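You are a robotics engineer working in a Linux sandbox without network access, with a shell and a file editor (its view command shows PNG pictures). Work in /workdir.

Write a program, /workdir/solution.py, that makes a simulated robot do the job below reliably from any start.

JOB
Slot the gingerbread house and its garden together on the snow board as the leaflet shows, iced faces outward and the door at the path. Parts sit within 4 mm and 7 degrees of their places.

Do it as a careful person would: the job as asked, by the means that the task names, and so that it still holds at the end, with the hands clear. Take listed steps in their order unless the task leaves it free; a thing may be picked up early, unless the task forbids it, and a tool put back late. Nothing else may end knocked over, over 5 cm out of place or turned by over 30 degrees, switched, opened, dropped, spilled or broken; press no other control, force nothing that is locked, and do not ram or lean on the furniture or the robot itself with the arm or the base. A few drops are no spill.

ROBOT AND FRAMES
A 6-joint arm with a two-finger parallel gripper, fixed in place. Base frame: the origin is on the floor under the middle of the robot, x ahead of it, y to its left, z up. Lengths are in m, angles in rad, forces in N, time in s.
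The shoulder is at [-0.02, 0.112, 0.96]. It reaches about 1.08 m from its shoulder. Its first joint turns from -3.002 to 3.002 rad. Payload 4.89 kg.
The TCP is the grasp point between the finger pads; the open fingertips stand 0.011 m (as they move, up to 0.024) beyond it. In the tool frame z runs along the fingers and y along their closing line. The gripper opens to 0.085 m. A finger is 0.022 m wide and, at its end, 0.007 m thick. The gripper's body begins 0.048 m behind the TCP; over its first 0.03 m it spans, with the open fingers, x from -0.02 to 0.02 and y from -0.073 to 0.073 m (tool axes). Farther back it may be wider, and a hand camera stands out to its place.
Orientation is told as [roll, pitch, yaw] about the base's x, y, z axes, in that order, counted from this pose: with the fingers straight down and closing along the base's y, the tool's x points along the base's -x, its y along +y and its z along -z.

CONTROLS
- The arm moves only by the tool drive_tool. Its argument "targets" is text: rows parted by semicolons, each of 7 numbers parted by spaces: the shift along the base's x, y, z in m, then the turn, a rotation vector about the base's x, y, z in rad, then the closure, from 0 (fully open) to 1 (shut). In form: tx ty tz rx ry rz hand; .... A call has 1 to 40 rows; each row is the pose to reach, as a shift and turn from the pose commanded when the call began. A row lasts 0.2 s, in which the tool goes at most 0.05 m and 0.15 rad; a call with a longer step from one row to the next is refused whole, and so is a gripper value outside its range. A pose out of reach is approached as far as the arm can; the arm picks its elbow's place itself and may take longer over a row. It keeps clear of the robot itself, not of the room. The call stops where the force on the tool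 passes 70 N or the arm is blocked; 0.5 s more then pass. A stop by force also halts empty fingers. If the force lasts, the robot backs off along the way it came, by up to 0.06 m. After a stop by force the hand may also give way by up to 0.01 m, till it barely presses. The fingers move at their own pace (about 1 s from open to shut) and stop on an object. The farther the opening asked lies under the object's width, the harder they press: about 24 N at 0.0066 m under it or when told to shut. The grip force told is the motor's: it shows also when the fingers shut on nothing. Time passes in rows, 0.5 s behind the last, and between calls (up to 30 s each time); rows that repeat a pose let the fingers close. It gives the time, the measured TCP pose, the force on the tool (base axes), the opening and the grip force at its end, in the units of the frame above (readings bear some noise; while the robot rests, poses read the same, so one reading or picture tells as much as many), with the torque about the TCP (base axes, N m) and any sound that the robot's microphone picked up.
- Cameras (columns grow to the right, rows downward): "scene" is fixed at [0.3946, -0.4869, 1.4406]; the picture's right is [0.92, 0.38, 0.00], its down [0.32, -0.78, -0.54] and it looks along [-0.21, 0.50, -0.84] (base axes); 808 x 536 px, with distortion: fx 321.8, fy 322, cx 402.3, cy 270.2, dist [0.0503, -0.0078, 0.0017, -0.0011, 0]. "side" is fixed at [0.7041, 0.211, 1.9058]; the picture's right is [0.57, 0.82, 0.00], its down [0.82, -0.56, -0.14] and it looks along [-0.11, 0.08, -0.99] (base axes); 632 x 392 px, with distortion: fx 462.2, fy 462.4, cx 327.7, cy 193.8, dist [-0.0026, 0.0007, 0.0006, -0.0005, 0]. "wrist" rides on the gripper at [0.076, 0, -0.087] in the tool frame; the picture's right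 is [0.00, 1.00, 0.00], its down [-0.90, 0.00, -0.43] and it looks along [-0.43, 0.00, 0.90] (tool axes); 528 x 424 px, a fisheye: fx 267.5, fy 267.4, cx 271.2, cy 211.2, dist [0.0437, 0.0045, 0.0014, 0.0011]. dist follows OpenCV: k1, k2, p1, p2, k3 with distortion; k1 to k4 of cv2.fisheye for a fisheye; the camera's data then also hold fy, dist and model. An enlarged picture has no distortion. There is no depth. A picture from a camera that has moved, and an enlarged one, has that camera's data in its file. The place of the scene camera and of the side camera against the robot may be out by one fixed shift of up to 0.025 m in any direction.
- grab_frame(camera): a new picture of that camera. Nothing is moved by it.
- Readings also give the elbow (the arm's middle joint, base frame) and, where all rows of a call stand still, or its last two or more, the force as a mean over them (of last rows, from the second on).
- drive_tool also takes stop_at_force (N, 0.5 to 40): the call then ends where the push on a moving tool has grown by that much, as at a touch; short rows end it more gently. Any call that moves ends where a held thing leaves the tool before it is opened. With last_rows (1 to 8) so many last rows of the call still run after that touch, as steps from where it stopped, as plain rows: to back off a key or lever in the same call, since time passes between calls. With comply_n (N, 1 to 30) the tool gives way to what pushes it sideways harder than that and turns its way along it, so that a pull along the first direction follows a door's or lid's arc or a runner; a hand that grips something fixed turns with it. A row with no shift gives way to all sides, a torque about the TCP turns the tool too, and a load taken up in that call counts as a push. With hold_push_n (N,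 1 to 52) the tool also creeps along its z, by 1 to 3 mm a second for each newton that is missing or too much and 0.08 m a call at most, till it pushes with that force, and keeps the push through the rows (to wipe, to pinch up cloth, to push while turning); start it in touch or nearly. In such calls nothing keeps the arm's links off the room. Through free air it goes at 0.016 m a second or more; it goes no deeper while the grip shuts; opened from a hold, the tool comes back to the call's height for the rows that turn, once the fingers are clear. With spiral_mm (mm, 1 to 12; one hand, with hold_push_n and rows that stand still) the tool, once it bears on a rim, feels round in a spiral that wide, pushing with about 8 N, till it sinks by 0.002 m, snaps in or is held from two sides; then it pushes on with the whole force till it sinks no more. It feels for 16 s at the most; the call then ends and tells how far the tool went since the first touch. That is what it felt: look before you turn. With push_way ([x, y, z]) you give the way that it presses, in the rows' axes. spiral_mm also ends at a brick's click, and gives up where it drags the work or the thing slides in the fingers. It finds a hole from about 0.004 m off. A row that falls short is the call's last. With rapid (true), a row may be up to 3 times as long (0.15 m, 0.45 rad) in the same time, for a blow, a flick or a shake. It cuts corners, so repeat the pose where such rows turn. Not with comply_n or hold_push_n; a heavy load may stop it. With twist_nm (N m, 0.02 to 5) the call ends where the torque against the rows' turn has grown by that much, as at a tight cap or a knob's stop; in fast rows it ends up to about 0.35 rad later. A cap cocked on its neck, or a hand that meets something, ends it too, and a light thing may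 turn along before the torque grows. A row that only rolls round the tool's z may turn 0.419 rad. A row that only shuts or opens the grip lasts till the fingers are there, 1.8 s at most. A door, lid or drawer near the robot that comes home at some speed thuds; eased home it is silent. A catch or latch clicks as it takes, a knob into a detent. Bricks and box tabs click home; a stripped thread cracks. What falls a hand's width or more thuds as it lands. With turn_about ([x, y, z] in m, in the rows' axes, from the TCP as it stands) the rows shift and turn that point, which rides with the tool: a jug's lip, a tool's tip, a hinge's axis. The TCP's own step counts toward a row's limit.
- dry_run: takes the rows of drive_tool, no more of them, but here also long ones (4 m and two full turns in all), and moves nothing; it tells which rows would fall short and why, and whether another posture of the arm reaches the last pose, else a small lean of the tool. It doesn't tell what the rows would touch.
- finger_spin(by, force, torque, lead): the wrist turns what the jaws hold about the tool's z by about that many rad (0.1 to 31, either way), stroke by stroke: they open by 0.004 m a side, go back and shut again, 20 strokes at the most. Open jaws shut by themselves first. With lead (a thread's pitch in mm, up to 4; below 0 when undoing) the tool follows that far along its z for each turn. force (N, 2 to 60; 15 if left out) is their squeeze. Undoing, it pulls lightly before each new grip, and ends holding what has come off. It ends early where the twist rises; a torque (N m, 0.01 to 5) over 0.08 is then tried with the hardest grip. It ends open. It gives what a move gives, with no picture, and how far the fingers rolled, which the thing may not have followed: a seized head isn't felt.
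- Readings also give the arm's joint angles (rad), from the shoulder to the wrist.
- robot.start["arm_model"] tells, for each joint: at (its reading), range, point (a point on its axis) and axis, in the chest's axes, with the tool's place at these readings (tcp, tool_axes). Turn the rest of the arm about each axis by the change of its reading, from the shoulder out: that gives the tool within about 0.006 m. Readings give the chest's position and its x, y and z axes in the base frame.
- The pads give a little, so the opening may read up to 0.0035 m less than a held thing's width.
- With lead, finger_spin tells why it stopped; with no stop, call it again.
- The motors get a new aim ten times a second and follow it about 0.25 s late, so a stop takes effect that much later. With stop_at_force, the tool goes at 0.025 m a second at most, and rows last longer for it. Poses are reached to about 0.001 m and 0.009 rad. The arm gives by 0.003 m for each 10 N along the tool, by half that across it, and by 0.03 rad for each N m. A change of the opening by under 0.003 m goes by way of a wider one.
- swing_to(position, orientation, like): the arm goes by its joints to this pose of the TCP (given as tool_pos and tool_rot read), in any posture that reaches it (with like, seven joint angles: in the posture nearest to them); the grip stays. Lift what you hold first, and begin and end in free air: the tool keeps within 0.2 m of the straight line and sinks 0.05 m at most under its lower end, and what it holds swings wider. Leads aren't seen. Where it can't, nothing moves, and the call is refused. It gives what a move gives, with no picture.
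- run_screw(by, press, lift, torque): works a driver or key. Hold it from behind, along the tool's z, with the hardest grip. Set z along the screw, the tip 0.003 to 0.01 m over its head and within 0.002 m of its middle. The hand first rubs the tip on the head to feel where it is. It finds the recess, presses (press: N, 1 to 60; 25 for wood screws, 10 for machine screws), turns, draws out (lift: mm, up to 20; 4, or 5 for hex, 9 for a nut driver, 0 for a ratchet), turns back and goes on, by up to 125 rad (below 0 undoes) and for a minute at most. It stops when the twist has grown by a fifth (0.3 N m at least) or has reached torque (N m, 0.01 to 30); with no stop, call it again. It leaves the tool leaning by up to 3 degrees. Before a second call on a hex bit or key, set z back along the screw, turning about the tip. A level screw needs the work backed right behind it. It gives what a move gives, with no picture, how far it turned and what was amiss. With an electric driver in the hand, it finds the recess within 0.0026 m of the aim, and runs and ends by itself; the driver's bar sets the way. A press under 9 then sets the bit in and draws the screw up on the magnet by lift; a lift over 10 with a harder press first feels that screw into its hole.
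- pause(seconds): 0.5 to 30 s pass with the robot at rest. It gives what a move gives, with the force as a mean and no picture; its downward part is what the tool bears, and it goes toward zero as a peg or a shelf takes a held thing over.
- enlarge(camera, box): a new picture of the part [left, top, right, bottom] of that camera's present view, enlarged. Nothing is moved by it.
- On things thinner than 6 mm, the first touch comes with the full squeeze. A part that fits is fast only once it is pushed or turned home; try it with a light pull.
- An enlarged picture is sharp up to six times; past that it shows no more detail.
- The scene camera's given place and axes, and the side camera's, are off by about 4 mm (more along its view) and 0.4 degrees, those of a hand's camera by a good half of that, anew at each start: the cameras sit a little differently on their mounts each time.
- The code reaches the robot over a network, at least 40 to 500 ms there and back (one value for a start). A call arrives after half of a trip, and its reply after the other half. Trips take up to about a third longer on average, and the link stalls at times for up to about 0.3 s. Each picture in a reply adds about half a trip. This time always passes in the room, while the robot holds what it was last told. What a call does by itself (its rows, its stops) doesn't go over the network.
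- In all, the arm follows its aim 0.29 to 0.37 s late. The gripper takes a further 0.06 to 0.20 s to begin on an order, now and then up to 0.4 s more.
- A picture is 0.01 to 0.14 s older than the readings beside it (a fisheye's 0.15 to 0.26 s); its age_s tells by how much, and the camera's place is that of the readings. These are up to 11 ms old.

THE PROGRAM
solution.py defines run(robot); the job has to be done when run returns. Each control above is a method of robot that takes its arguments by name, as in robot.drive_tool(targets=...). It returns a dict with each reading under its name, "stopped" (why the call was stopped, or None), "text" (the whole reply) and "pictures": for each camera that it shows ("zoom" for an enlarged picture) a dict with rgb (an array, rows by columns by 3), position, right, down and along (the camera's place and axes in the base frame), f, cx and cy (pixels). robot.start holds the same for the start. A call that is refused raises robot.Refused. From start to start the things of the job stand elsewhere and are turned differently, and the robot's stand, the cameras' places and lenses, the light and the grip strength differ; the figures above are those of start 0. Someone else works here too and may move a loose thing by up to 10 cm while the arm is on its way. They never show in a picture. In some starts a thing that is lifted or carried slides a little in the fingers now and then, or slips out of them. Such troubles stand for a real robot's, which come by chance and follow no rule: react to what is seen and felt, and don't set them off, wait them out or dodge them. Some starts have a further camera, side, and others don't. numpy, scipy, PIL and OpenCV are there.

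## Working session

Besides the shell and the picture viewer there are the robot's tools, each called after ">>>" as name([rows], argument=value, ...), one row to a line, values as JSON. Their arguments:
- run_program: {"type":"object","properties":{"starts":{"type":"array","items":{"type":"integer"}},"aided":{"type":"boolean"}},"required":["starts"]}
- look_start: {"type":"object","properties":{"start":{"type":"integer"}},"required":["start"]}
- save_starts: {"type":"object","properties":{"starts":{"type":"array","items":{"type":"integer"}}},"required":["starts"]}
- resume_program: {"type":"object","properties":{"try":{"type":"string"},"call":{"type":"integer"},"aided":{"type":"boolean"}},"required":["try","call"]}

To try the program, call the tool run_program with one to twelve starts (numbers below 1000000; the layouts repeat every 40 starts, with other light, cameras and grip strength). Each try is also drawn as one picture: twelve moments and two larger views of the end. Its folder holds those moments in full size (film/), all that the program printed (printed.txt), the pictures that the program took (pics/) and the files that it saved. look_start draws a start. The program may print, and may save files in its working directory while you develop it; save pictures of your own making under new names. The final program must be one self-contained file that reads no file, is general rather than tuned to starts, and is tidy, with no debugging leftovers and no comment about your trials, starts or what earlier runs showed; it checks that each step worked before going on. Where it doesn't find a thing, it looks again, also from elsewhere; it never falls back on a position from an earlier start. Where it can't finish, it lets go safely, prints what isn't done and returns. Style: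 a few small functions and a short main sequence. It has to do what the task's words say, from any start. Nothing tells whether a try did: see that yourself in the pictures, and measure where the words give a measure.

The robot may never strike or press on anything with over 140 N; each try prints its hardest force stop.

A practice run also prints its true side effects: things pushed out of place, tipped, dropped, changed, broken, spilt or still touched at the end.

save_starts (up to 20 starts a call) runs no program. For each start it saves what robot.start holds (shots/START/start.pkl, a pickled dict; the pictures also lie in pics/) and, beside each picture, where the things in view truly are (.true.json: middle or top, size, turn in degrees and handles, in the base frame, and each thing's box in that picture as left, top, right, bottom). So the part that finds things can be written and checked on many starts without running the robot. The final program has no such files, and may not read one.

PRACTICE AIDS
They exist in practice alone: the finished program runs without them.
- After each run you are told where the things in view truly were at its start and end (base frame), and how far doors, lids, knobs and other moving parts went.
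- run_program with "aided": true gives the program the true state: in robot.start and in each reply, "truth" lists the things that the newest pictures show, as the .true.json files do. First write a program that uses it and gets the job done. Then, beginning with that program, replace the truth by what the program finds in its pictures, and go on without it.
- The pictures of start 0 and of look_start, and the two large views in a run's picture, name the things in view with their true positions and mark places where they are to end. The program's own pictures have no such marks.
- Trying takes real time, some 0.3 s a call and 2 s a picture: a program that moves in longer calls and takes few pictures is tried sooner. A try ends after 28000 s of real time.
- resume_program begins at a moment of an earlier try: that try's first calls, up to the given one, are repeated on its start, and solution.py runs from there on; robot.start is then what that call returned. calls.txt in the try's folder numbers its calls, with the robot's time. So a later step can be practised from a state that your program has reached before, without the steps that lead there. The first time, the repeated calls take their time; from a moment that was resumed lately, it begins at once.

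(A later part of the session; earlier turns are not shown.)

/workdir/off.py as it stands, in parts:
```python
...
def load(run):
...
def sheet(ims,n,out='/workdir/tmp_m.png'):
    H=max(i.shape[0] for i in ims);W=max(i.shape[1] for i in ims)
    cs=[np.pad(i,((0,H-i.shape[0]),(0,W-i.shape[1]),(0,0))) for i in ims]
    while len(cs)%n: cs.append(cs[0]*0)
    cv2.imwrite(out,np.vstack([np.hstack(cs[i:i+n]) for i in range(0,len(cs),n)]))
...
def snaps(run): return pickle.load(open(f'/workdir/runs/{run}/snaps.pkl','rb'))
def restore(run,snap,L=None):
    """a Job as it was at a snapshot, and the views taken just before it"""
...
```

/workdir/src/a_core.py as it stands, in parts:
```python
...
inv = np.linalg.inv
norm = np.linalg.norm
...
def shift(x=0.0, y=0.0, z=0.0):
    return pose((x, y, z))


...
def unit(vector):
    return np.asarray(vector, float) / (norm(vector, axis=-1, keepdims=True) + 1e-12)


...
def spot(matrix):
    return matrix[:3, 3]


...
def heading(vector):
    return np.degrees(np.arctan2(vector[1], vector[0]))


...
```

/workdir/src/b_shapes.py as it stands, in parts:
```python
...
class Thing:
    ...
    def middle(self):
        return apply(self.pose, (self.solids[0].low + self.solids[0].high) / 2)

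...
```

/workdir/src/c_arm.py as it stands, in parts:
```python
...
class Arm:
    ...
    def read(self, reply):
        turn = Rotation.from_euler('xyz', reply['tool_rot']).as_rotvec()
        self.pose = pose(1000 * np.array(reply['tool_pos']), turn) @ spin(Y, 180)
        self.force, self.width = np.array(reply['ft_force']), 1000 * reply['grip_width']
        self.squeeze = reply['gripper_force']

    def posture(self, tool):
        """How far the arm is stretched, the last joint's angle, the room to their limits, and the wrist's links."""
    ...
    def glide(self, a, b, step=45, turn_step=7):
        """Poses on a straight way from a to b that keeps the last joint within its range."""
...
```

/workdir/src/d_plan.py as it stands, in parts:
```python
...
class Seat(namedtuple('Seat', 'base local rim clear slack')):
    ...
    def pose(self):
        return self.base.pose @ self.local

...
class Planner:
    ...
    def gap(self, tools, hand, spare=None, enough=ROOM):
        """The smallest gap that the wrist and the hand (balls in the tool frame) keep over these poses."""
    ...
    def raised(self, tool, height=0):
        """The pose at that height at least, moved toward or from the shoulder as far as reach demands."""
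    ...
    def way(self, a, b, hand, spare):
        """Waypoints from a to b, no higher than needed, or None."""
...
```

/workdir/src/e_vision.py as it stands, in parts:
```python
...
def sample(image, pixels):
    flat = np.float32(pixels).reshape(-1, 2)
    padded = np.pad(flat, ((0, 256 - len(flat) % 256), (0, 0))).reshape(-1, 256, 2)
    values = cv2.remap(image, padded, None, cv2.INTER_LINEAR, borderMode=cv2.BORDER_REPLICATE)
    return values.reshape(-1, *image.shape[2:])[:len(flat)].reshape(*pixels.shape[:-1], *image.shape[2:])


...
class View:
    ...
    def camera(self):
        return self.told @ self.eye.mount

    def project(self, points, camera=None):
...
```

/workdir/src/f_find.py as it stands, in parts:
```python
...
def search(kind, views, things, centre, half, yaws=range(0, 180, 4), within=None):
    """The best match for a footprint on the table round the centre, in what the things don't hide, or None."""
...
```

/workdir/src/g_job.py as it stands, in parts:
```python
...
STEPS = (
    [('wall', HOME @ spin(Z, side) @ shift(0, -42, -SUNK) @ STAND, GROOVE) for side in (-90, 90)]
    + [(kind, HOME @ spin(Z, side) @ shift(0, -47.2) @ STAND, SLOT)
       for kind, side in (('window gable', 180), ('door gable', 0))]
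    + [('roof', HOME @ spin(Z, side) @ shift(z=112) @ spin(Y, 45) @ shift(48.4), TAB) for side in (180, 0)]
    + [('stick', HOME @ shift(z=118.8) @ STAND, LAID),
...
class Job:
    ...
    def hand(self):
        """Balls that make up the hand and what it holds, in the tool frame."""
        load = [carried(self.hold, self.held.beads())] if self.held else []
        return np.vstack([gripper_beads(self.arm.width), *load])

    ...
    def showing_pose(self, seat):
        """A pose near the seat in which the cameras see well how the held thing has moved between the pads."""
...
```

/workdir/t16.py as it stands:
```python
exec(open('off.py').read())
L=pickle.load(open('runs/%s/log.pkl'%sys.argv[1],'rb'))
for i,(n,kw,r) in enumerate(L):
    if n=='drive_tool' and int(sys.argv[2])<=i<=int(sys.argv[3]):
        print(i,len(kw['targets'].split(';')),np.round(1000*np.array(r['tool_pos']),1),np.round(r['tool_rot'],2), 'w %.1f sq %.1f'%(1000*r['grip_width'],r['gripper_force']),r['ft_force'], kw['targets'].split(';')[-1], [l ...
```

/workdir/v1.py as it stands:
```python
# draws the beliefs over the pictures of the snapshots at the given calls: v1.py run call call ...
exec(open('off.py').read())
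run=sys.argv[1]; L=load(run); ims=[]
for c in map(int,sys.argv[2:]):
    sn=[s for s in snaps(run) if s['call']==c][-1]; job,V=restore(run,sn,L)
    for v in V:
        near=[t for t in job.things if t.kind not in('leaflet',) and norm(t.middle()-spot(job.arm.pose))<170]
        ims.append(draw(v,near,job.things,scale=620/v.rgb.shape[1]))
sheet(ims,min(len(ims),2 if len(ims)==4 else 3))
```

View /workdir/tmp_m.png

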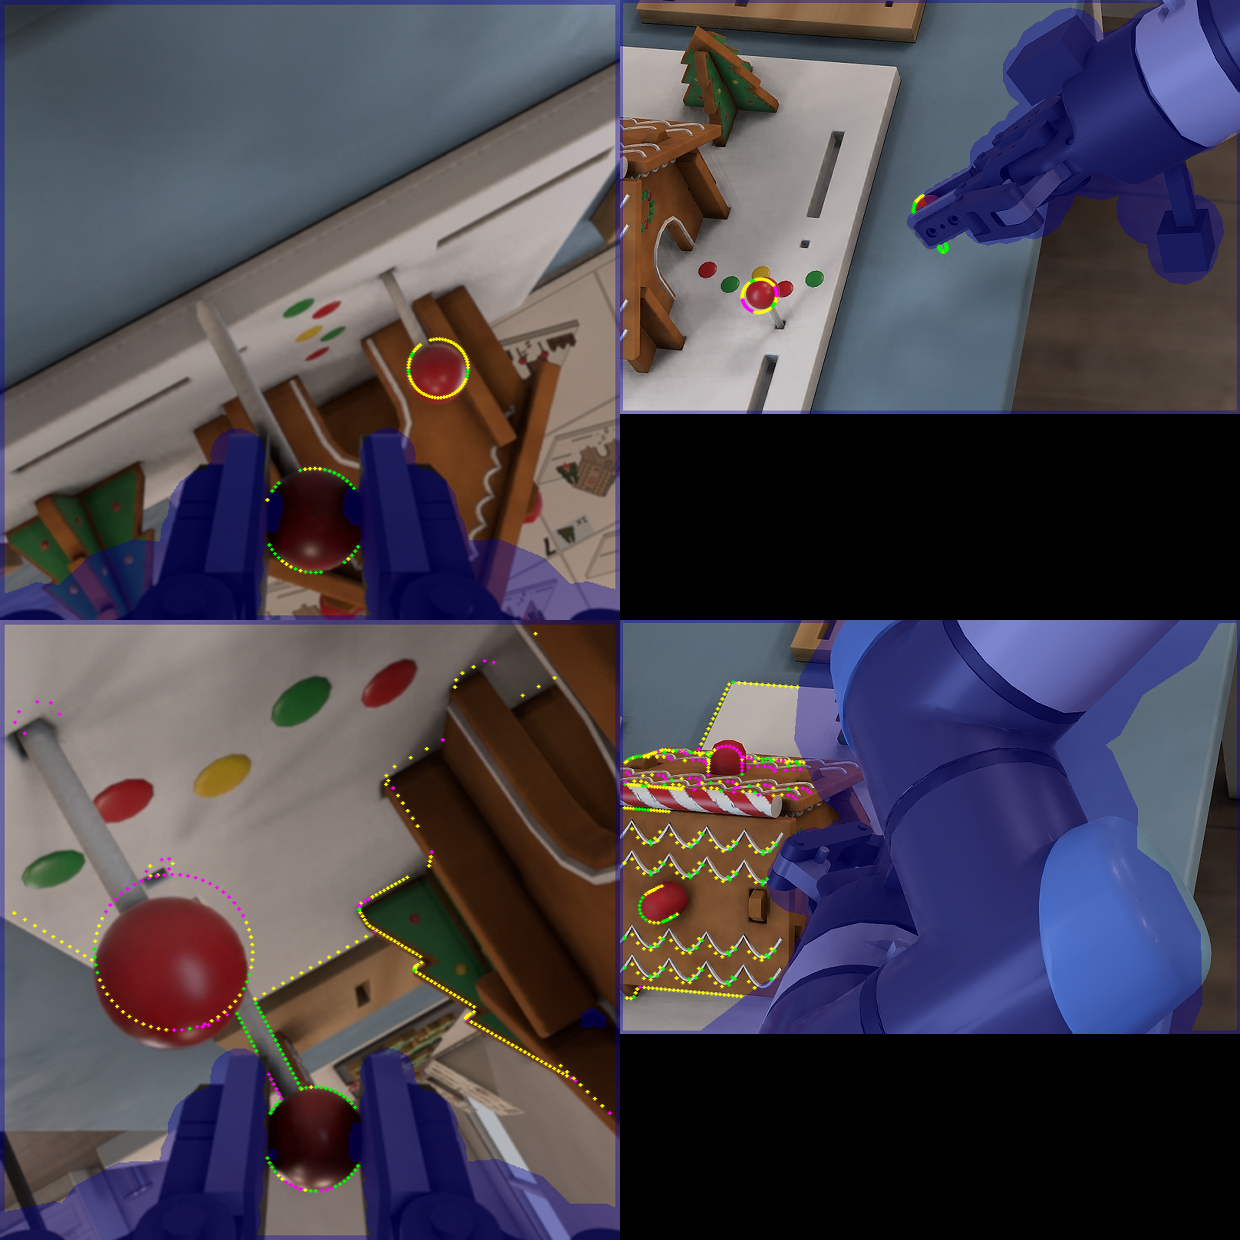

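```bash
cd /workdir && ls runs | tr '\n' ' '; echo; grep -H "lost\|check_place False" runs/01[5-8]*/trace.txt | cut -c1-200; python - <<'E'
import re,glob
for f in sorted(glob.glob('/workdir/runs/01[6-8]*/trace.txt')):
    kind=None
    for l in open(f):
        m=re.search(r'direct (\D+) \[',l)
        if m: kind=m.group(1)
        m=re.search(r'(check_hold|check_place) .*moved \[(.*?)\] \[(.*?)\]',l)
        if m:
            a=[abs(float(x)) for x in m.group(2).split()]; b=[abs(float(x)) for x in m.group(3).split()]
            if max(a)>2.5 or max(b)>6: print(f.split('/')[3],kind,l.strip()[:170])
E
```

```text
003_start0 004_start15 005_start0 006_start0 007_start0 008_start0 009_start0 010_start0 010_start17 010_start29 010_start34 010_start4 010_start9 011_start0 012_start0 012_start1 012_start2 012_start3 013_start0 013_start1 013_start2 013_start4 013_start5 013_start6 013_start7 013_start8 014_start0 014_start1 014_start7 015_start0 015_start1 015_start7 016_start0 016_start1 016_start4 016_start7 017_start1 017_start7 018_start10 018_start11 018_start12 018_start13 018_start2 018_start3 018_start5 018_start6 018_start8 018_start9 
016_start7 wall [62 t129] check_hold met 0.91 moved [ 0.62 -4.85 -0.34] [-0.21 -0.07 -0.1 ] w 6.9 sq 15.4 belief-true [ 0.9 -0.1 -0.1] tilt 0
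016_start7 window gable [85 t172] check_hold met 0.84 moved [  0.05 -12.14   0.53] [-0.47 -0.29 -0.23] w 6.7 sq 15.5 belief-true [-0.3 -0.2  1. ] tilt 0
016_start7 pointed fir [226 t443] check_hold met 0.75 moved [-3.78 -0.49  0.08] [ 0.77  0.02 -3.8 ] w 37.4 sq 6.1 belief-true [ 0.8 -0.3 -0. ] tilt 4
016_start7 lollipop [339 t653] check_hold met 0.83 moved [ 0.16 -0.74 -0.18] [ 7.84 -7.08 -0.93] w 18.1 sq 12.6 belief-true [0.9 5.2 1. ] tilt 8
016_start7 lollipop [467 t828] check_hold met 0.60 moved [-2.78 -3.86  1.33] [ 14.37 -10.76  -1.7 ] w 17.7 sq 12.5 belief-true [ 1.4  7.5 -2.3] tilt 22
016_start7 lollipop [471 t832] check_hold met 0.51 moved [3.39 4.49 0.36] [-11.29   5.72   1.02] w 17.7 sq 12.4 belief-true [ 1.3  8.6 -2.9] tilt 38
017_start1 None [107 t200] check_hold met 0.77 moved [-0.47 -0.15  0.23] [-12.77  -1.71  -0.24] w 17.4 sq 15.3 belief-true [-0.5 -0.4  0.6] tilt 12
018_start10 lollipop [300 t527] check_hold met 0.47 moved [-1.61 -2.34 -2.23] [  5.62 -14.89  19.2 ] w 17.9 sq 11.4 belief-true [4.9 3.7 0.9] tilt 2
018_start10 lollipop [313 t548] check_hold met 0.83 moved [ 0.24 -0.19  0.03] [ -6.5   17.48 -22.66] w 17.9 sq 11.2 belief-true [0.2 0.  0.8] tilt 18
018_start11 roof [181 t348] check_hold met 0.76 moved [ 0.74  0.05 -5.55] [-0.4  -0.61 -1.23] w 18.0 sq 15.3 belief-true [ 0.2  0.3 -1.1] tilt 44
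018_start11 roof [190 t361] check_hold met 0.80 moved [ 0.64 -0.39 -4.16] [ 0.05  0.   -0.18] w 16.4 sq 9.6 belief-true [-0.9  0.5 -0.3] tilt 45
018_start11 stick [209 t398] check_hold met 0.41 moved [  0.16 -12.48  -9.29] [ 9.47 -0.03  0.02] w 12.3 sq 15.2 belief-true [  9.6  -0.5 -11.9] tilt 90
018_start11 lollipop [275 t508] check_place True moved [0.67 0.42 0.61] [-5.41 -7.69  0.69] belief-true [-1.  -0.7 -1.7] tilt 81
018_start11 lollipop [322 t592] check_hold met 0.73 moved [-2.89 -0.06  1.47] [ 0.15 -9.21 -1.31] w 17.4 sq 14.4 belief-true [ 2.  -1.8  0.7] tilt 1
018_start11 lollipop [325 t596] check_hold met 0.77 moved [-1.91 -0.01  1.5 ] [-5.43 26.68 -2.24] w 17.4 sq 14.0 belief-true [-6.2  2.2  2.6] tilt 6
018_start11 lollipop [335 t610] check_hold met 0.76 moved [0.43 0.01 0.15] [  4.3  -18.26   8.38] w 17.4 sq 14.0 belief-true [-0.7  0.7  0.3] tilt 22
018_start12 lollipop [330 t572] check_hold met 0.84 moved [0.15 0.34 0.31] [ 2.85 -6.04 -0.13] w 17.9 sq 22.7 belief-true [-0.3  0.4  0.4] tilt 7
018_start12 lollipop [342 t590] check_hold met 0.80 moved [-0.07 -5.37 -6.5 ] [-5.57  3.02  0.95] w 17.9 sq 23.5 belief-true [ 8.6 -0.5 -5.7] tilt 4
018_start12 lollipop [346 t597] check_hold met 0.67 moved [0.02 1.92 2.83] [ 8.14 -3.09 -4.12] w 17.9 sq 22.8 belief-true [ 0.7  1.  -3.4] tilt 5
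018_start12 lollipop [450 t776] check_hold met 0.71 moved [ 8.45 -0.53 -0.48] [1.56 6.79 4.42] w 18.1 sq 20.1 belief-true [-0.3 -5.9 -0. ] tilt 2
018_start12 lollipop [460 t791] check_hold met 0.71 moved [-8.23  1.48 -0.96] [-1.83 -6.56 -3.65] w 18.1 sq 19.9 belief-true [-0.   0.1 -0. ] tilt 5
018_start13 window gable [91 t183] check_hold met 0.78 moved [ 0.52 -2.78 -0.11] [-0.04  0.11  0.33] w 6.5 sq 33.2 belief-true [-0.7  1.   1. ] tilt 0
018_start13 door gable [119 t237] check_hold met 0.87 moved [-0.7  -2.9  -0.03] [ 0.11 -0.23  0.01] w 7.2 sq 33.1 belief-true [-0.3  0.   0.9] tilt 0
018_start13 lollipop [291 t584] check_hold met 0.68 moved [ 6.65 -0.07 -0.56] [ 4.08 17.68 14.51] w 18.1 sq 23.4 belief-true [-0.7 -2.   1.2] tilt 1
018_start3 wall [38 t98] check_hold met 0.96 moved [ 0.29 -4.85  0.09] [0.28 0.14 0.03] w 6.9 sq 34.0 belief-true [0.4 0.2 0.3] tilt 0
018_start8 wall [64 t137] check_hold met 0.89 moved [  1.55 -10.38  -0.36] [ 0.02 -0.02  0.26] w 6.8 sq 24.6 belief-true [-0.2  0.5  0.4] tilt 0
018_start8 window gable [92 t191] check_hold met 0.83 moved [ 1.15 -5.48  0.14] [-0.27  0.16 -0.19] w 7.5 sq 24.9 belief-true [-0.9  0.6  0.9] tilt 0
018_start8 roof [172 t365] check_hold met 0.85 moved [ 0.29  0.68 -5.19] [0.06 0.01 3.38] w 18.0 sq 17.3 belief-true [-0.2 -0.7  0.3] tilt 45
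018_start8 roof [200 t428] check_hold met 0.83 moved [ 0.54  0.42 -4.17] [ 0.36 -0.46 -1.27] w 18.5 sq 17.5 belief-true [-0.2  0.9 -0.3] tilt 45
018_start8 forked fir [262 t538] check_hold met 0.90 moved [-0.04 -0.01 -4.25] [ 0.38 -0.21  0.12] w 37.7 sq 9.9 belief-true [0.3 0.7 0.9] tilt 0
018_start8 fence [412 t823] check_hold met 0.88 moved [ 0.87 -2.67 -0.02] [-0.33 -0.21  0.77] w 6.7 sq 23.9 belief-true [0.4 0.3 0.2] tilt 1
```

```bash
cd /workdir && cat > t21.py <<'E'
import pickle,glob,numpy as np,sys
for f in sorted(glob.glob('runs/01[0-8]*/log.pkl')):
    L=pickle.load(open(f,'rb')); seen={}; out=[]
    first_close=next((i for i,(n,k,r) in enumerate(L) if r.get('gripper_force',0)>0.7),len(L))
    for i,(n,k,r) in enumerate(L):
        T=r.get('truth')
        if not T: continue
        T=T['things'] if isinstance(T,dict) else T
        for x in T:
            c=1000*np.array(x['centre']); old=seen.setdefault(x['name'],[])
            tool=[1000*np.array(q['tool_pos']) for _,_,q in L[:i+1] if 'tool_pos' in q][-1]
            held=[q['gripper_force'] for _,_,q in L[:i+1] if 'gripper_force' in q][-1]>0.7
            if old and i>0 and min(np.linalg.norm(c-o) for o in old)>6 and np.linalg.norm(tool-c)>130 and not held and abs(c[2]-old[0][2])<3 and len(old)>=sum(y['name']==x['name'] for y in T): out.append((i,x['name'],c.round().tolist(),[o.round().tolist() for o in old[:2]]))
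            if not old or min(np.linalg.norm(c-o) for o in old)>2: old.append(c)
    print(f.split('/')[1],len(L),out[:3])
E
python t21.py | cut -c1-260
```

```text
010_start0 24 [(1, 'biscuit rack', [654.0, 65.0, 748.0], [[665.0, 536.0, 748.0]])]
010_start17 24 []
010_start29 24 [(3, 'biscuit rack', [829.0, -117.0, 748.0], [[834.0, 430.0, 748.0]])]
010_start34 24 []
010_start4 24 []
010_start9 24 [(1, 'biscuit rack', [643.0, 505.0, 748.0], [[634.0, -23.0, 748.0]])]
011_start0 182 [(1, 'biscuit rack', [654.0, 65.0, 748.0], [[665.0, 536.0, 748.0]])]
012_start0 280 [(1, 'biscuit rack', [654.0, 65.0, 748.0], [[665.0, 536.0, 748.0]])]
012_start1 304 [(4, 'biscuit rack', [739.0, 535.0, 748.0], [[630.0, 62.0, 748.0]])]
012_start2 387 [(1, 'biscuit rack', [636.0, 449.0, 748.0], [[730.0, -68.0, 748.0]])]
012_start3 35 []
013_start0 36 [(1, 'biscuit rack', [654.0, 65.0, 748.0], [[665.0, 536.0, 748.0]])]
013_start1 35 [(4, 'biscuit rack', [739.0, 535.0, 748.0], [[630.0, 62.0, 748.0]])]
013_start2 35 [(1, 'biscuit rack', [636.0, 449.0, 748.0], [[730.0, -68.0, 748.0]])]
013_start4 38 [(4, 'biscuit rack', [708.0, 585.0, 748.0], [[660.0, 112.0, 748.0]])]
013_start5 35 []
013_start6 37 []
013_start7 57 [(1, 'biscuit rack', [642.0, 434.0, 748.0], [[595.0, -89.0, 748.0]])]
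013_start8 38 [(4, 'biscuit rack', [596.0, 626.0, 748.0], [[638.0, 67.0, 748.0]])]
014_start0 217 [(1, 'biscuit rack', [654.0, 65.0, 748.0], [[665.0, 536.0, 748.0]])]
014_start1 239 [(4, 'biscuit rack', [739.0, 535.0, 748.0], [[630.0, 62.0, 748.0]])]
014_start7 12 [(1, 'biscuit rack', [642.0, 434.0, 748.0], [[595.0, -89.0, 748.0]])]
015_start0 137 []
015_start1 142 []
015_start7 144 []
016_start0 369 [(1, 'biscuit rack', [654.0, 65.0, 748.0], [[665.0, 536.0, 748.0]])]
016_start1 503 [(4, 'biscuit rack', [739.0, 535.0, 748.0], [[630.0, 62.0, 748.0]])]
016_start4 438 [(4, 'biscuit rack', [708.0, 585.0, 748.0], [[660.0, 112.0, 748.0]])]
016_start7 501 [(1, 'biscuit rack', [642.0, 434.0, 748.0], [[595.0, -89.0, 748.0]])]
017_start1 232 [(5, 'biscuit rack', [739.0, 535.0, 748.0], [[630.0, 62.0, 748.0]])]
017_start7 174 [(2, 'biscuit rack', [642.0, 434.0, 748.0], [[595.0, -89.0, 748.0]]), (173, 'red lollipop', [516.0, 453.0, 746.0], [[432.0, 319.0, 746.0], [453.0, -121.0, 746.0]])]
018_start10 432 [(4, 'biscuit rack', [574.0, 534.0, 748.0], [[597.0, 6.0, 748.0]])]
018_start11 447 [(2, 'biscuit rack', [616.0, 431.0, 748.0], [[702.0, -77.0, 748.0]])]
018_start12 633 [(5, 'biscuit rack', [705.0, 548.0, 748.0], [[725.0, 57.0, 748.0]])]
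018_start13 297 [(5, 'biscuit rack', [720.0, 518.0, 748.0], [[766.0, 0.0, 748.0]])]
018_start2 51 [(2, 'biscuit rack', [636.0, 449.0, 748.0], [[730.0, -68.0, 748.0]])]
018_start3 177 []
018_start5 296 []
018_start6 401 []
018_start8 449 [(4, 'biscuit rack', [596.0, 626.0, 748.0], [[638.0, 67.0, 748.0]])]
018_start9 364 [(2, 'biscuit rack', [643.0, 505.0, 748.0], [[634.0, -23.0, 748.0]])]
```

```bash
cd /workdir && cat > t22.py <<'E'
exec(open('off.py').read())
run=sys.argv[1]; L=load(run); S=snaps(run); job,V=restore(run,S[-1],L)
for n,kw,r in L[1:]:
    if 'tool_pos' in r: job.arm.read(r)
job.arm.aim=job.arm.pose
lol=min([t for t in job.things if t.kind=='lollipop'],key=lambda t:norm(t.middle()-spot(job.arm.pose)))
if job.held is None:
    job.held=lol; job.hold=inv(shift(z=-26)@job.arm.pose)@lol.pose
job.scene_works=True
step=int(sys.argv[2])
P=job.planner
seats=job.seats(step and STEPS[step])
for seat in seats:
    hover=pose(seat.lift)@seat.pose@inv(job.hold)
    g=P.gap([hover],job.hand(),job.held)
    if g>-3:
        b=job.showing_pose(seat); a=job.arm.aim
        print('hover gap %.1f'%g, spot(b).round(), b[:3,2].round(2), 'way', P.way(a,b,job.hand(),job.held) is not None, 'ends',[P.gap([e],job.hand(),job.held) for e in (a,b)])
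        for h in (820,900,1000):
            st=[a,P.raised(a,h),P.raised(b,h),b]
            print('   ',h,[(round(P.gap(job.arm.glide(p,q,12),job.hand(),job.held),1),round(min(job.arm.posture(t).slack for t in job.arm.glide(p,q,12)))) for p,q in zip(st,st[1:])], [round(job.arm.posture(t).roll) for t in (a,b)])
E
python t22.py 018_start5 10 | head -30; python t22.py 018_start13 9 | head -20
```

```text
hover gap 1.3 [407. 212. 823.] [ 0.64 -0.63 -0.44] way True ends [18, 18]
    820 [(18, 37), (-inf, -34), (18, 43)] [152, 87]
    900 [(18, 37), (-inf, -31), (18, 41)] [152, 87]
    1000 [(18, 37), (18, 8), (18, 41)] [152, 87]
hover gap 14.2 [404. 208. 823.] [ 0.78 -0.45 -0.44] way False ends [18, 18]
    820 [(18, 37), (-inf, -61), (18, 7)] [152, 54]
    900 [(18, 37), (-inf, -54), (18, 6)] [152, 54]
    1000 [(18, 37), (-inf, -32), (-inf, -7)] [152, 54]
hover gap 14.2 [411. 215. 823.] [ 0.45 -0.78 -0.44] way True ends [18, 18]
    820 [(18, 37), (-inf, -2), (18, 106)] [152, 118]
    900 [(18, 37), (18, 7), (18, 106)] [152, 118]
    1000 [(18, 37), (18, 39), (18, 106)] [152, 118]
hover gap 14.2 [407. 212. 823.] [ 0.64 -0.63 -0.44] way True ends [18, 18]
    820 [(18, 37), (-inf, -34), (18, 43)] [152, 87]
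    900 [(18, 37), (-inf, -31), (18, 41)] [152, 87]
    1000 [(18, 37), (18, 8), (18, 41)] [152, 87]
hover gap 14.2 [404. 208. 823.] [ 0.78 -0.45 -0.44] way False ends [18, 18]
    820 [(18, 37), (-inf, -61), (18, 7)] [152, 54]
    900 [(18, 37), (-inf, -54), (18, 6)] [152, 54]
    1000 [(18, 37), (-inf, -32), (-inf, -7)] [152, 54]
hover gap 14.2 [411. 215. 823.] [ 0.45 -0.78 -0.44] way True ends [18, 18]
    820 [(18, 37), (-inf, -2), (18, 106)] [152, 118]
    900 [(18, 37), (18, 7), (18, 106)] [152, 118]
    1000 [(18, 37), (18, 39), (18, 106)] [152, 118]
hover gap 14.2 [504. 179. 893.] [ 0.23  0.87 -0.44] way True ends [18, 18]
    820 [(18, 37), (18, 31), (18, 31)] [152, -110]
    900 [(18, 37), (18, 33), (18, 31)] [152, -110]
    1000 [(18, 37), (18, 49), (18, 31)] [152, -110]
hover gap 10.1 [509. 178. 893.] [-0.    0.9  -0.44] way True ends [18, 18]
    820 [(18, 37), (18, 50), (18, 78)] [152, -132]
hover gap 3.3 [650. 321. 815.] [ 0.47 -0.83 -0.28] way True ends [-inf, np.float64(3.3355881252365585)]
    820 [(-inf, -2), (np.float64(6.5), 9), (np.float64(3.3), 51)] [-172, 145]
    900 [(-inf, -2), (18, 9), (np.float64(3.3), 51)] [-172, 145]
    1000 [(-inf, -2), (18, 9), (np.float64(3.3), 51)] [-172, 145]
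hover gap 14.2 [644. 318. 815.] [ 0.67 -0.68 -0.28] way True ends [-inf, np.float64(14.194134740701742)]
    820 [(-inf, -2), (np.float64(6.5), 7), (np.float64(14.2), 151)] [-172, 96]
    900 [(-inf, -2), (18, 7), (np.float64(14.2), 151)] [-172, 96]
    1000 [(-inf, -2), (18, 7), (np.float64(14.2), 151)] [-172, 96]
hover gap 7.7 [639. 313. 815.] [ 0.83 -0.49 -0.28] way True ends [-inf, np.float64(7.723933558308204)]
    820 [(-inf, -2), (np.float64(6.4), 6), (np.float64(7.7), 216)] [-172, 63]
    900 [(-inf, -2), (18, 6), (np.float64(7.7), 216)] [-172, 63]
    1000 [(-inf, -2), (18, 6), (np.float64(7.7), 216)] [-172, 63]
hover gap 8.5 [642. 279. 815.] [ 0.49  0.83 -0.28] way True ends [-inf, np.float64(8.478959317132421)]
    820 [(-inf, -2), (np.float64(6.2), 3), (np.float64(8.5), 172)] [-172, -2]
    900 [(-inf, -2), (18, 3), (np.float64(8.5), 151)] [-172, -2]
    1000 [(-inf, -2), (18, 3), (np.float64(8.5), 142)] [-172, -2]
hover gap 14.2 [647. 276. 815.] [ 0.26  0.92 -0.28] way True ends [-inf, np.float64(14.191264070140072)]
    820 [(-inf, -2), (np.float64(6.0), 2), (np.float64(14.2), 182)] [-172, -37]
    900 [(-inf, -2), (np.float64(15.2), 2), (np.float64(14.2), 169)] [-172, -37]
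    1000 [(-inf, -2), (18, 2), (np.float64(14.2), 167)] [-172, -37]
```

```bash
cd /workdir && python t16.py 018_start2 33 41 | cut -c1-230; python t16.py 018_start3 160 167| cut -c1-230; python t16.py 012_start3 28 35| cut -c1-230; python t16.py 017_start7 166 174| cut -c1-230; cat > t23.py <<'E'
exec(open('off.py').read())
for r in sorted(glob.glob('runs/018*')):
    s=snaps(r[5:])[0]; b=s['things'][0][1]
    print(r[5:], spot(b).round(), round(heading(b[:3,0])), s['top'].round().tolist())
E
python t23.py
```

```text
33 3 [660.2 453.7 850.5] [0.  0.  1.7] w 19.1 sq 0.1 [0.9, 0.3, -0.1]  -0.00031 0.00037 -0.02101 -0.00337 -0.00253 -0.00205 0.77647 [] 
34 2 [660.1 453.7 849.7] [-0.01  0.01  1.7 ] w 19.1 sq 0.1 [-0.2, -0.2, 0.4]  0.00032 -0.00005 -0.00044 0.00000 -0.00490 -0.00000 0.77647 [] 
35 6 [660.6 453.7 825.5] [-0.01  0.01  1.7 ] w 19.1 sq 0.0 [0.5, 0.0, -0.7]  0.00007 -0.00009 -0.02400 0.00000 -0.00000 -0.00000 0.77647 [] 
36 2 [660.6 453.7 825.5] [-0.01  0.01  1.7 ] w 6.7 sq 20.6 [-1.1, 0.1, 0.3]  0.00000 0.00000 0.00000 0.00000 -0.00000 -0.00000 0.97647 [] 
37 6 [660.6 453.9 851.4] [-0.01  0.01  1.71] w 6.7 sq 20.4 [-0.2, 0.0, -0.8]  0.00000 0.00000 0.02600 0.00000 -0.00000 -0.00000 0.97647 [] 
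38 20 [690.4 109.5 895.6] [-0.01  0.    0.  ] w 6.7 sq 20.2 [0.0, -0.3, -0.2]  0.02945 -0.34328 0.04446 0.00266 0.00147 -1.70449 0.97647 [] 
41 8 [722.4 264.2 880.7] [-0.01  0.   -0.  ] w 1.1 sq 0.1 [-0.1, -0.2, -0.4]  0.03419 0.15392 -0.04589 -0.00068 0.00101 0.00134 0.97647 [] stopped in row 7: the held thing left the tool; the commanded pose is now the me
160 14 [ 834.7 -282.2  817.1] [ 0.    0.   -1.48] w 28.4 sq 0.1 [-0.4, 0.5, 0.2]  0.05815 -0.55393 -0.12346 0.34929 0.01679 0.09172 0.67059 [] 
162 3 [ 833.3 -281.9  796.5] [-0.    0.   -1.48] w 28.4 sq 0.2 [-0.2, 0.2, 0.0]  0.00009 -0.00039 -0.02132 0.00074 -0.00004 -0.00268 0.67059 [] 
163 2 [ 832.3 -281.1  796.6] [ 0.    0.   -1.48] w 28.4 sq 0.1 [-0.9, 0.6, -0.1]  -0.00085 0.00019 0.00008 0.00000 0.00000 0.00000 0.67059 [] 
164 6 [ 831.9 -281.1  772.1] [-0.    0.   -1.48] w 28.4 sq 0.1 [-0.2, 0.3, -0.3]  -0.00001 0.00003 -0.02400 0.00000 0.00000 0.00000 0.67059 [] 
165 2 [ 831.8 -281.1  772.3] [-0.    0.   -1.48] w 18.4 sq 21.6 [0.7, 0.2, 0.4]  0.00000 0.00000 0.00000 0.00000 0.00000 0.00000 0.84706 [] 
166 6 [ 831.2 -281.4  798.5] [-0.    0.   -1.48] w 18.4 sq 21.6 [-0.2, 0.0, -0.1]  0.00000 0.00000 0.02600 0.00000 0.00000 0.00000 0.84706 [] 
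167 19 [809.2 -83.5 873.2] [ 0.1   0.39 -0.52] w 11.4 sq 0.1 [0.3, 0.7, -0.1]  -0.04261 0.38598 0.14618 0.88586 -0.07691 1.64201 0.84706 [] stopped in row 11: the held thing left the tool; the commanded pose is now the m
28 3 [703.9 424.6 850.5] [-0.    0.01  1.87] w 19.3 sq 0.0 [0.1, -0.6, -0.6]  -0.00072 0.00088 -0.02071 -0.00844 -0.00292 -0.00181 0.77647 [] 
29 2 [705.  423.7 849.8] [-0.    0.01  1.87] w 19.3 sq 0.0 [-0.5, 0.2, 0.7]  0.00050 -0.00046 -0.00057 0.00000 0.00000 0.00000 0.77647 [] 
30 6 [705.2 422.8 825.3] [-0.    0.01  1.87] w 19.3 sq 0.1 [-1.1, 0.1, 0.1]  0.00013 -0.00018 -0.02400 0.00000 0.00000 0.00000 0.77647 [] 
31 2 [703.9 423.6 825.5] [-0.    0.01  1.87] w 19.3 sq 0.1 [-0.2, -0.3, -0.2]  -0.00044 0.00084 0.00040 0.00000 0.00000 0.00000 0.77647 [] 
32 2 [704.1 423.6 826.4] [-0.    0.01  1.87] w 6.5 sq 34.5 [-0.1, 0.0, 0.2]  0.00000 0.00000 0.00000 0.00000 0.00000 0.00000 0.96471 [] 
33 6 [704.6 424.1 851.5] [-0.    0.01  1.87] w 6.5 sq 34.6 [0.2, -0.6, -2.0]  0.00000 0.00000 0.02600 0.00000 0.00000 0.00000 0.96471 [] 
34 25 [773.7 214.3 851.4] [0.   0.01 0.  ] w 3.2 sq 0.2 [-0.1, 0.3, 0.0]  0.06912 -0.20949 -0.00048 0.00785 -0.00160 -1.87589 0.96471 [] stopped in row 25: the held thing left the tool; the commanded pose is now the m
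167 4 [505.6 203.1 820.5] [-0.06  0.66  1.83] w 17.5 sq 13.1 [-0.1, -0.2, 0.1]  -0.00031 0.00014 -0.01092 -0.00415 -0.00136 -0.00054 0.84706 [] 
168 2 [505.6 203.1 820.5] [-0.06  0.66  1.83] w 17.5 sq 12.9 [-0.3, -0.5, -0.3]  0.00027 0.00007 0.00032 -0.00000 0.00000 0.00000 0.84706 [] 
169 2 [505.9 203.6 821. ] [-0.06  0.66  1.83] w 17.5 sq 12.8 [-0.5, 0.4, -0.4]  0.00027 0.00007 0.00032 -0.00000 0.00000 0.00000 0.84706 [] 
170 2 [505.9 203.5 820.9] [-0.06  0.66  1.83] w 17.5 sq 12.3 [0.1, 0.0, 0.5]  0.00003 -0.00033 -0.00008 -0.00000 0.00000 0.00000 0.84706 [] 
171 8 [506.9 203.6 818.3] [-0.06  0.66  1.82] w 17.5 sq 12.5 [-0.4, -0.7, 1.0]  0.00000 0.00000 -0.00600 -0.00000 0.00000 0.00000 0.84706 [] stopped in row 8: the force on the tool changed by as much as was asked; the com
172 3 [505.8 202.8 831.6] [-0.06  0.66  1.83] w 17.5 sq 12.3 [-0.2, 0.3, -0.1]  -0.00118 -0.00019 0.01357 0.00011 -0.00156 0.00188 0.84706 [] 
173 3 [505.3 202.5 900.5] [-0.06  0.66  1.83] w 13.0 sq 0.0 [0.7, 0.0, 0.9]  0.00000 0.00000 0.07000 -0.00000 0.00000 0.00000 0.84706 [] stopped in row 3: the held thing left the tool; the commanded pose is now the me
018_start10 [640. 250. 756.] -90 [[1105.0, -335.0], [1105.0, 845.0], [430.0, 850.0], [430.0, -340.0], [1050.0, -345.0]]
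018_start11 [640. 200. 756.] -90 [[1095.0, -390.0], [1110.0, -375.0], [1115.0, -145.0], [1110.0, 795.0], [430.0, 795.0], [435.0, -390.0]]
018_start12 [740. 300. 755.] -90 [[1200.0, -290.0], [1210.0, -200.0], [1180.0, 110.0], [1060.0, 835.0], [990.0, 900.0], [530.0, 900.0], [530.0, -290.0]]
018_start13 [740. 250. 756.] -90 [[1200.0, -340.0], [1215.0, -310.0], [1200.0, 845.0], [530.0, 845.0], [530.0, -340.0]]
018_start2 [690. 200. 756.] -90 [[1140.0, -385.0], [1160.0, 795.0], [480.0, 795.0], [480.0, -240.0], [545.0, -390.0], [1015.0, -395.0]]
018_start3 [740. 150. 756.] -90 [[1195.0, -435.0], [1200.0, 740.0], [1005.0, 745.0], [530.0, 680.0], [530.0, -440.0], [1165.0, -445.0]]
018_start5 [590. 200. 756.] -90 [[1055.0, -390.0], [1065.0, -305.0], [1055.0, 795.0], [380.0, 800.0], [380.0, -390.0]]
018_start6 [690. 200. 756.] -90 [[1145.0, -385.0], [1160.0, 735.0], [1145.0, 790.0], [1025.0, 800.0], [480.0, 795.0], [485.0, -390.0], [960.0, -395.0]]
018_start8 [590. 351. 756.] -90 [[1050.0, -239.0], [1060.0, 946.0], [380.0, 946.0], [380.0, -244.0]]
018_start9 [590. 250. 756.] -90 [[1050.0, -340.0], [1065.0, -10.0], [1055.0, 840.0], [380.0, 845.0], [380.0, -340.0]]
```

View /workdir/runs/018_start3/film.png

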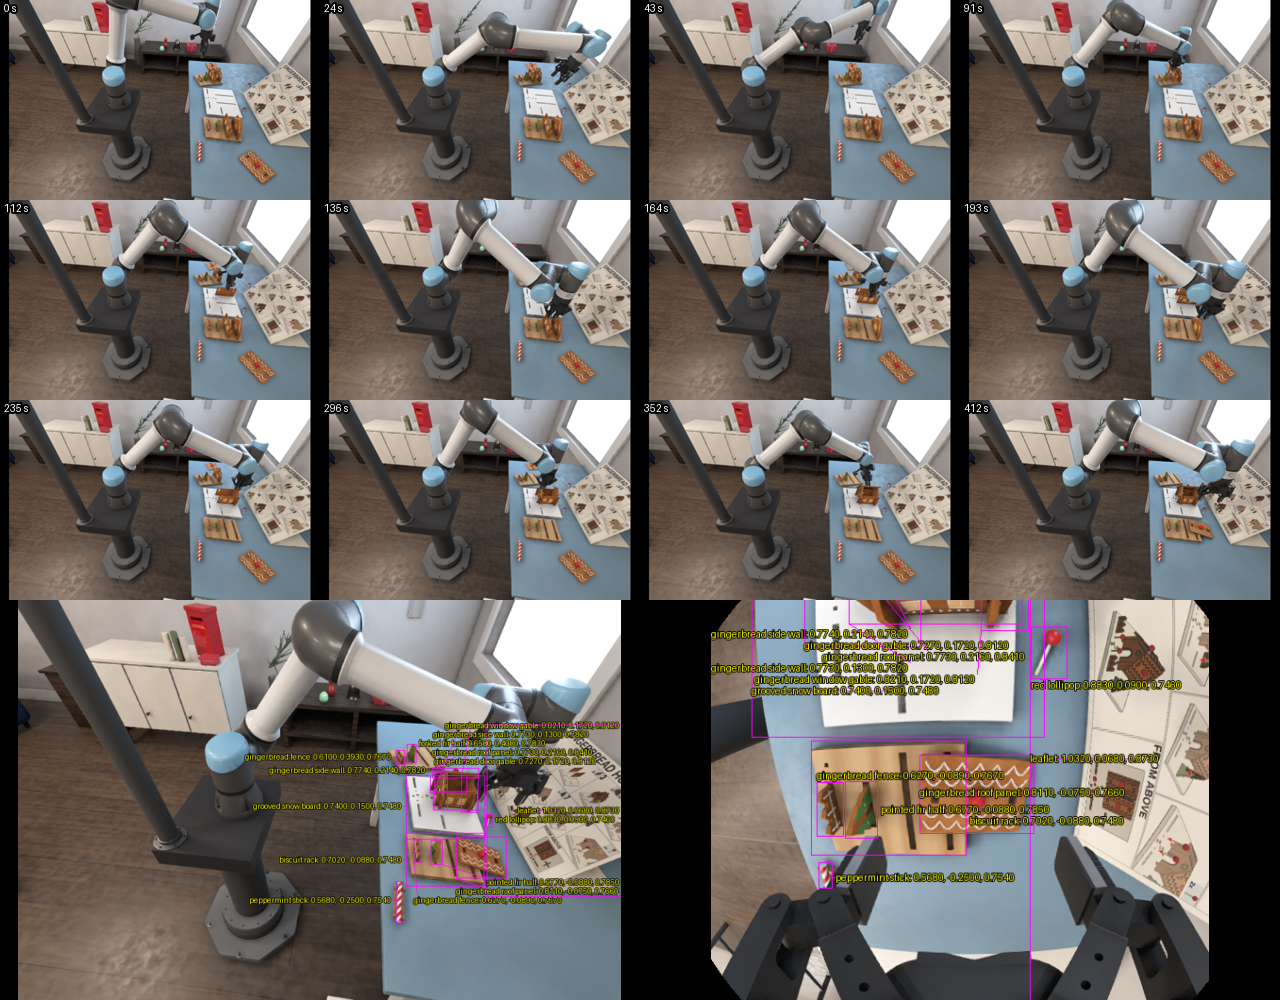

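```bash
cd /workdir && python v1.py 018_start11 209 222
```

```text
(no output)
```

View /workdir/tmp_m.png

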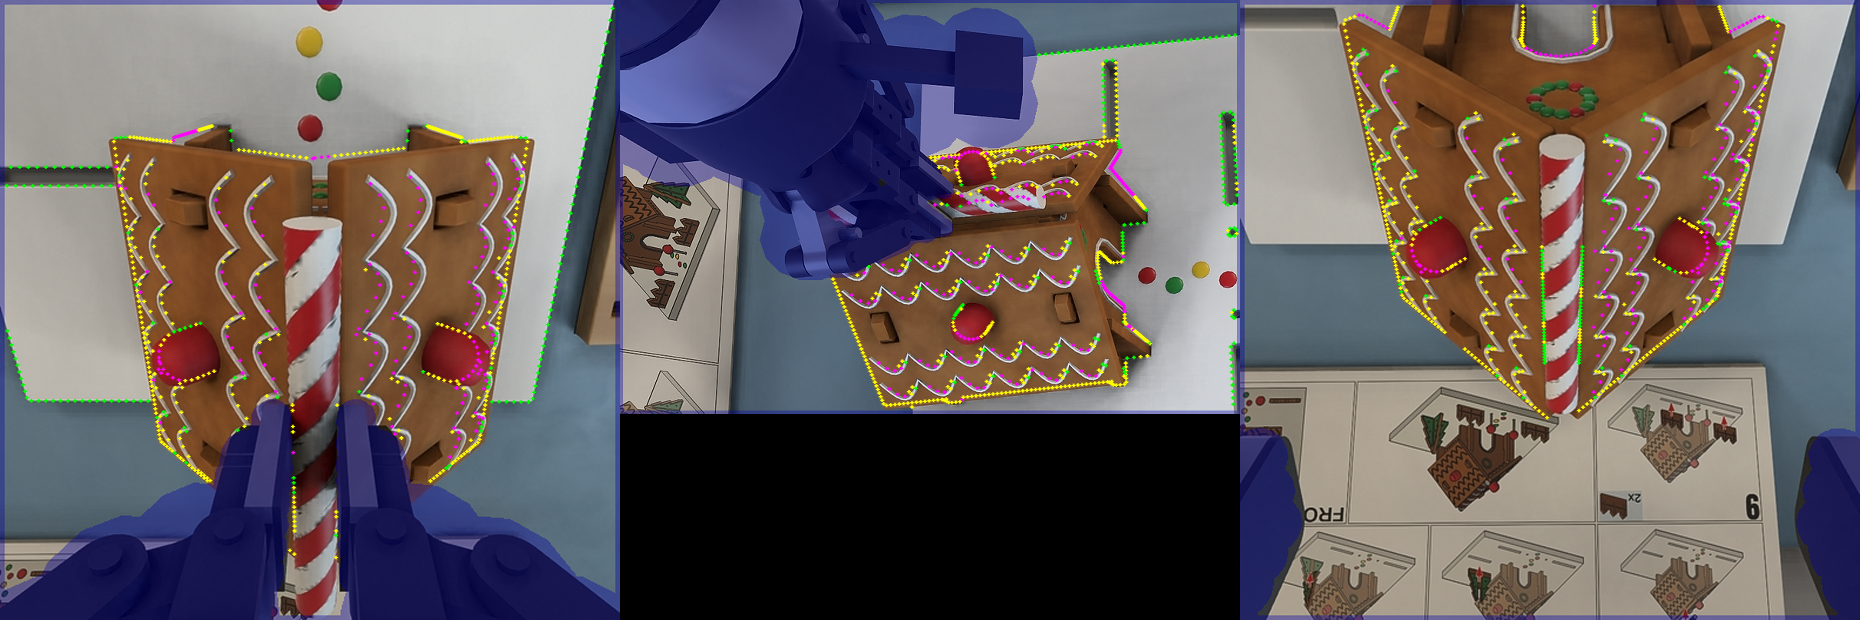

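```bash
cd /workdir && cat > t24.py <<'E'
exec(open('off.py').read())
ims=[]
for run,c in (('018_start5',260),('018_start12',295),('018_start13',279),('018_start12',399)):
    L=load(run); sn=[s for s in snaps(run) if s['call']==c][-1]; job,V=restore(run,sn,L)
    t=min([t for t in job.things if t.kind=='lollipop'],key=lambda t:norm(t.middle()-spot(job.arm.pose)))
    v=V[0]; 
    # rectified strip along the stick
    eye=spot(v.camera()); ax=t.pose[:3,2]; side=unit(np.cross(ax,eye-spot(t.pose)))
    zz,ss=np.meshgrid(np.arange(-52,-30,1/20),np.arange(-6,6,1/20))
    P=spot(t.pose)+zz[...,None]*ax+ss[...,None]*side
    im=np.clip(sample(v.rgb,v.project(P))*1.3,0,255).astype(np.uint8)[:,:,::-1].copy()
    for z in range(-52,-30,2): cv2.line(im,(int((z+52)*20),0),(int((z+52)*20),14 if z!=-46 else 40),(0,0,255))
    ims.append(im)
sheet(ims,2)
E
python t24.py
```

```text
(no output)
```

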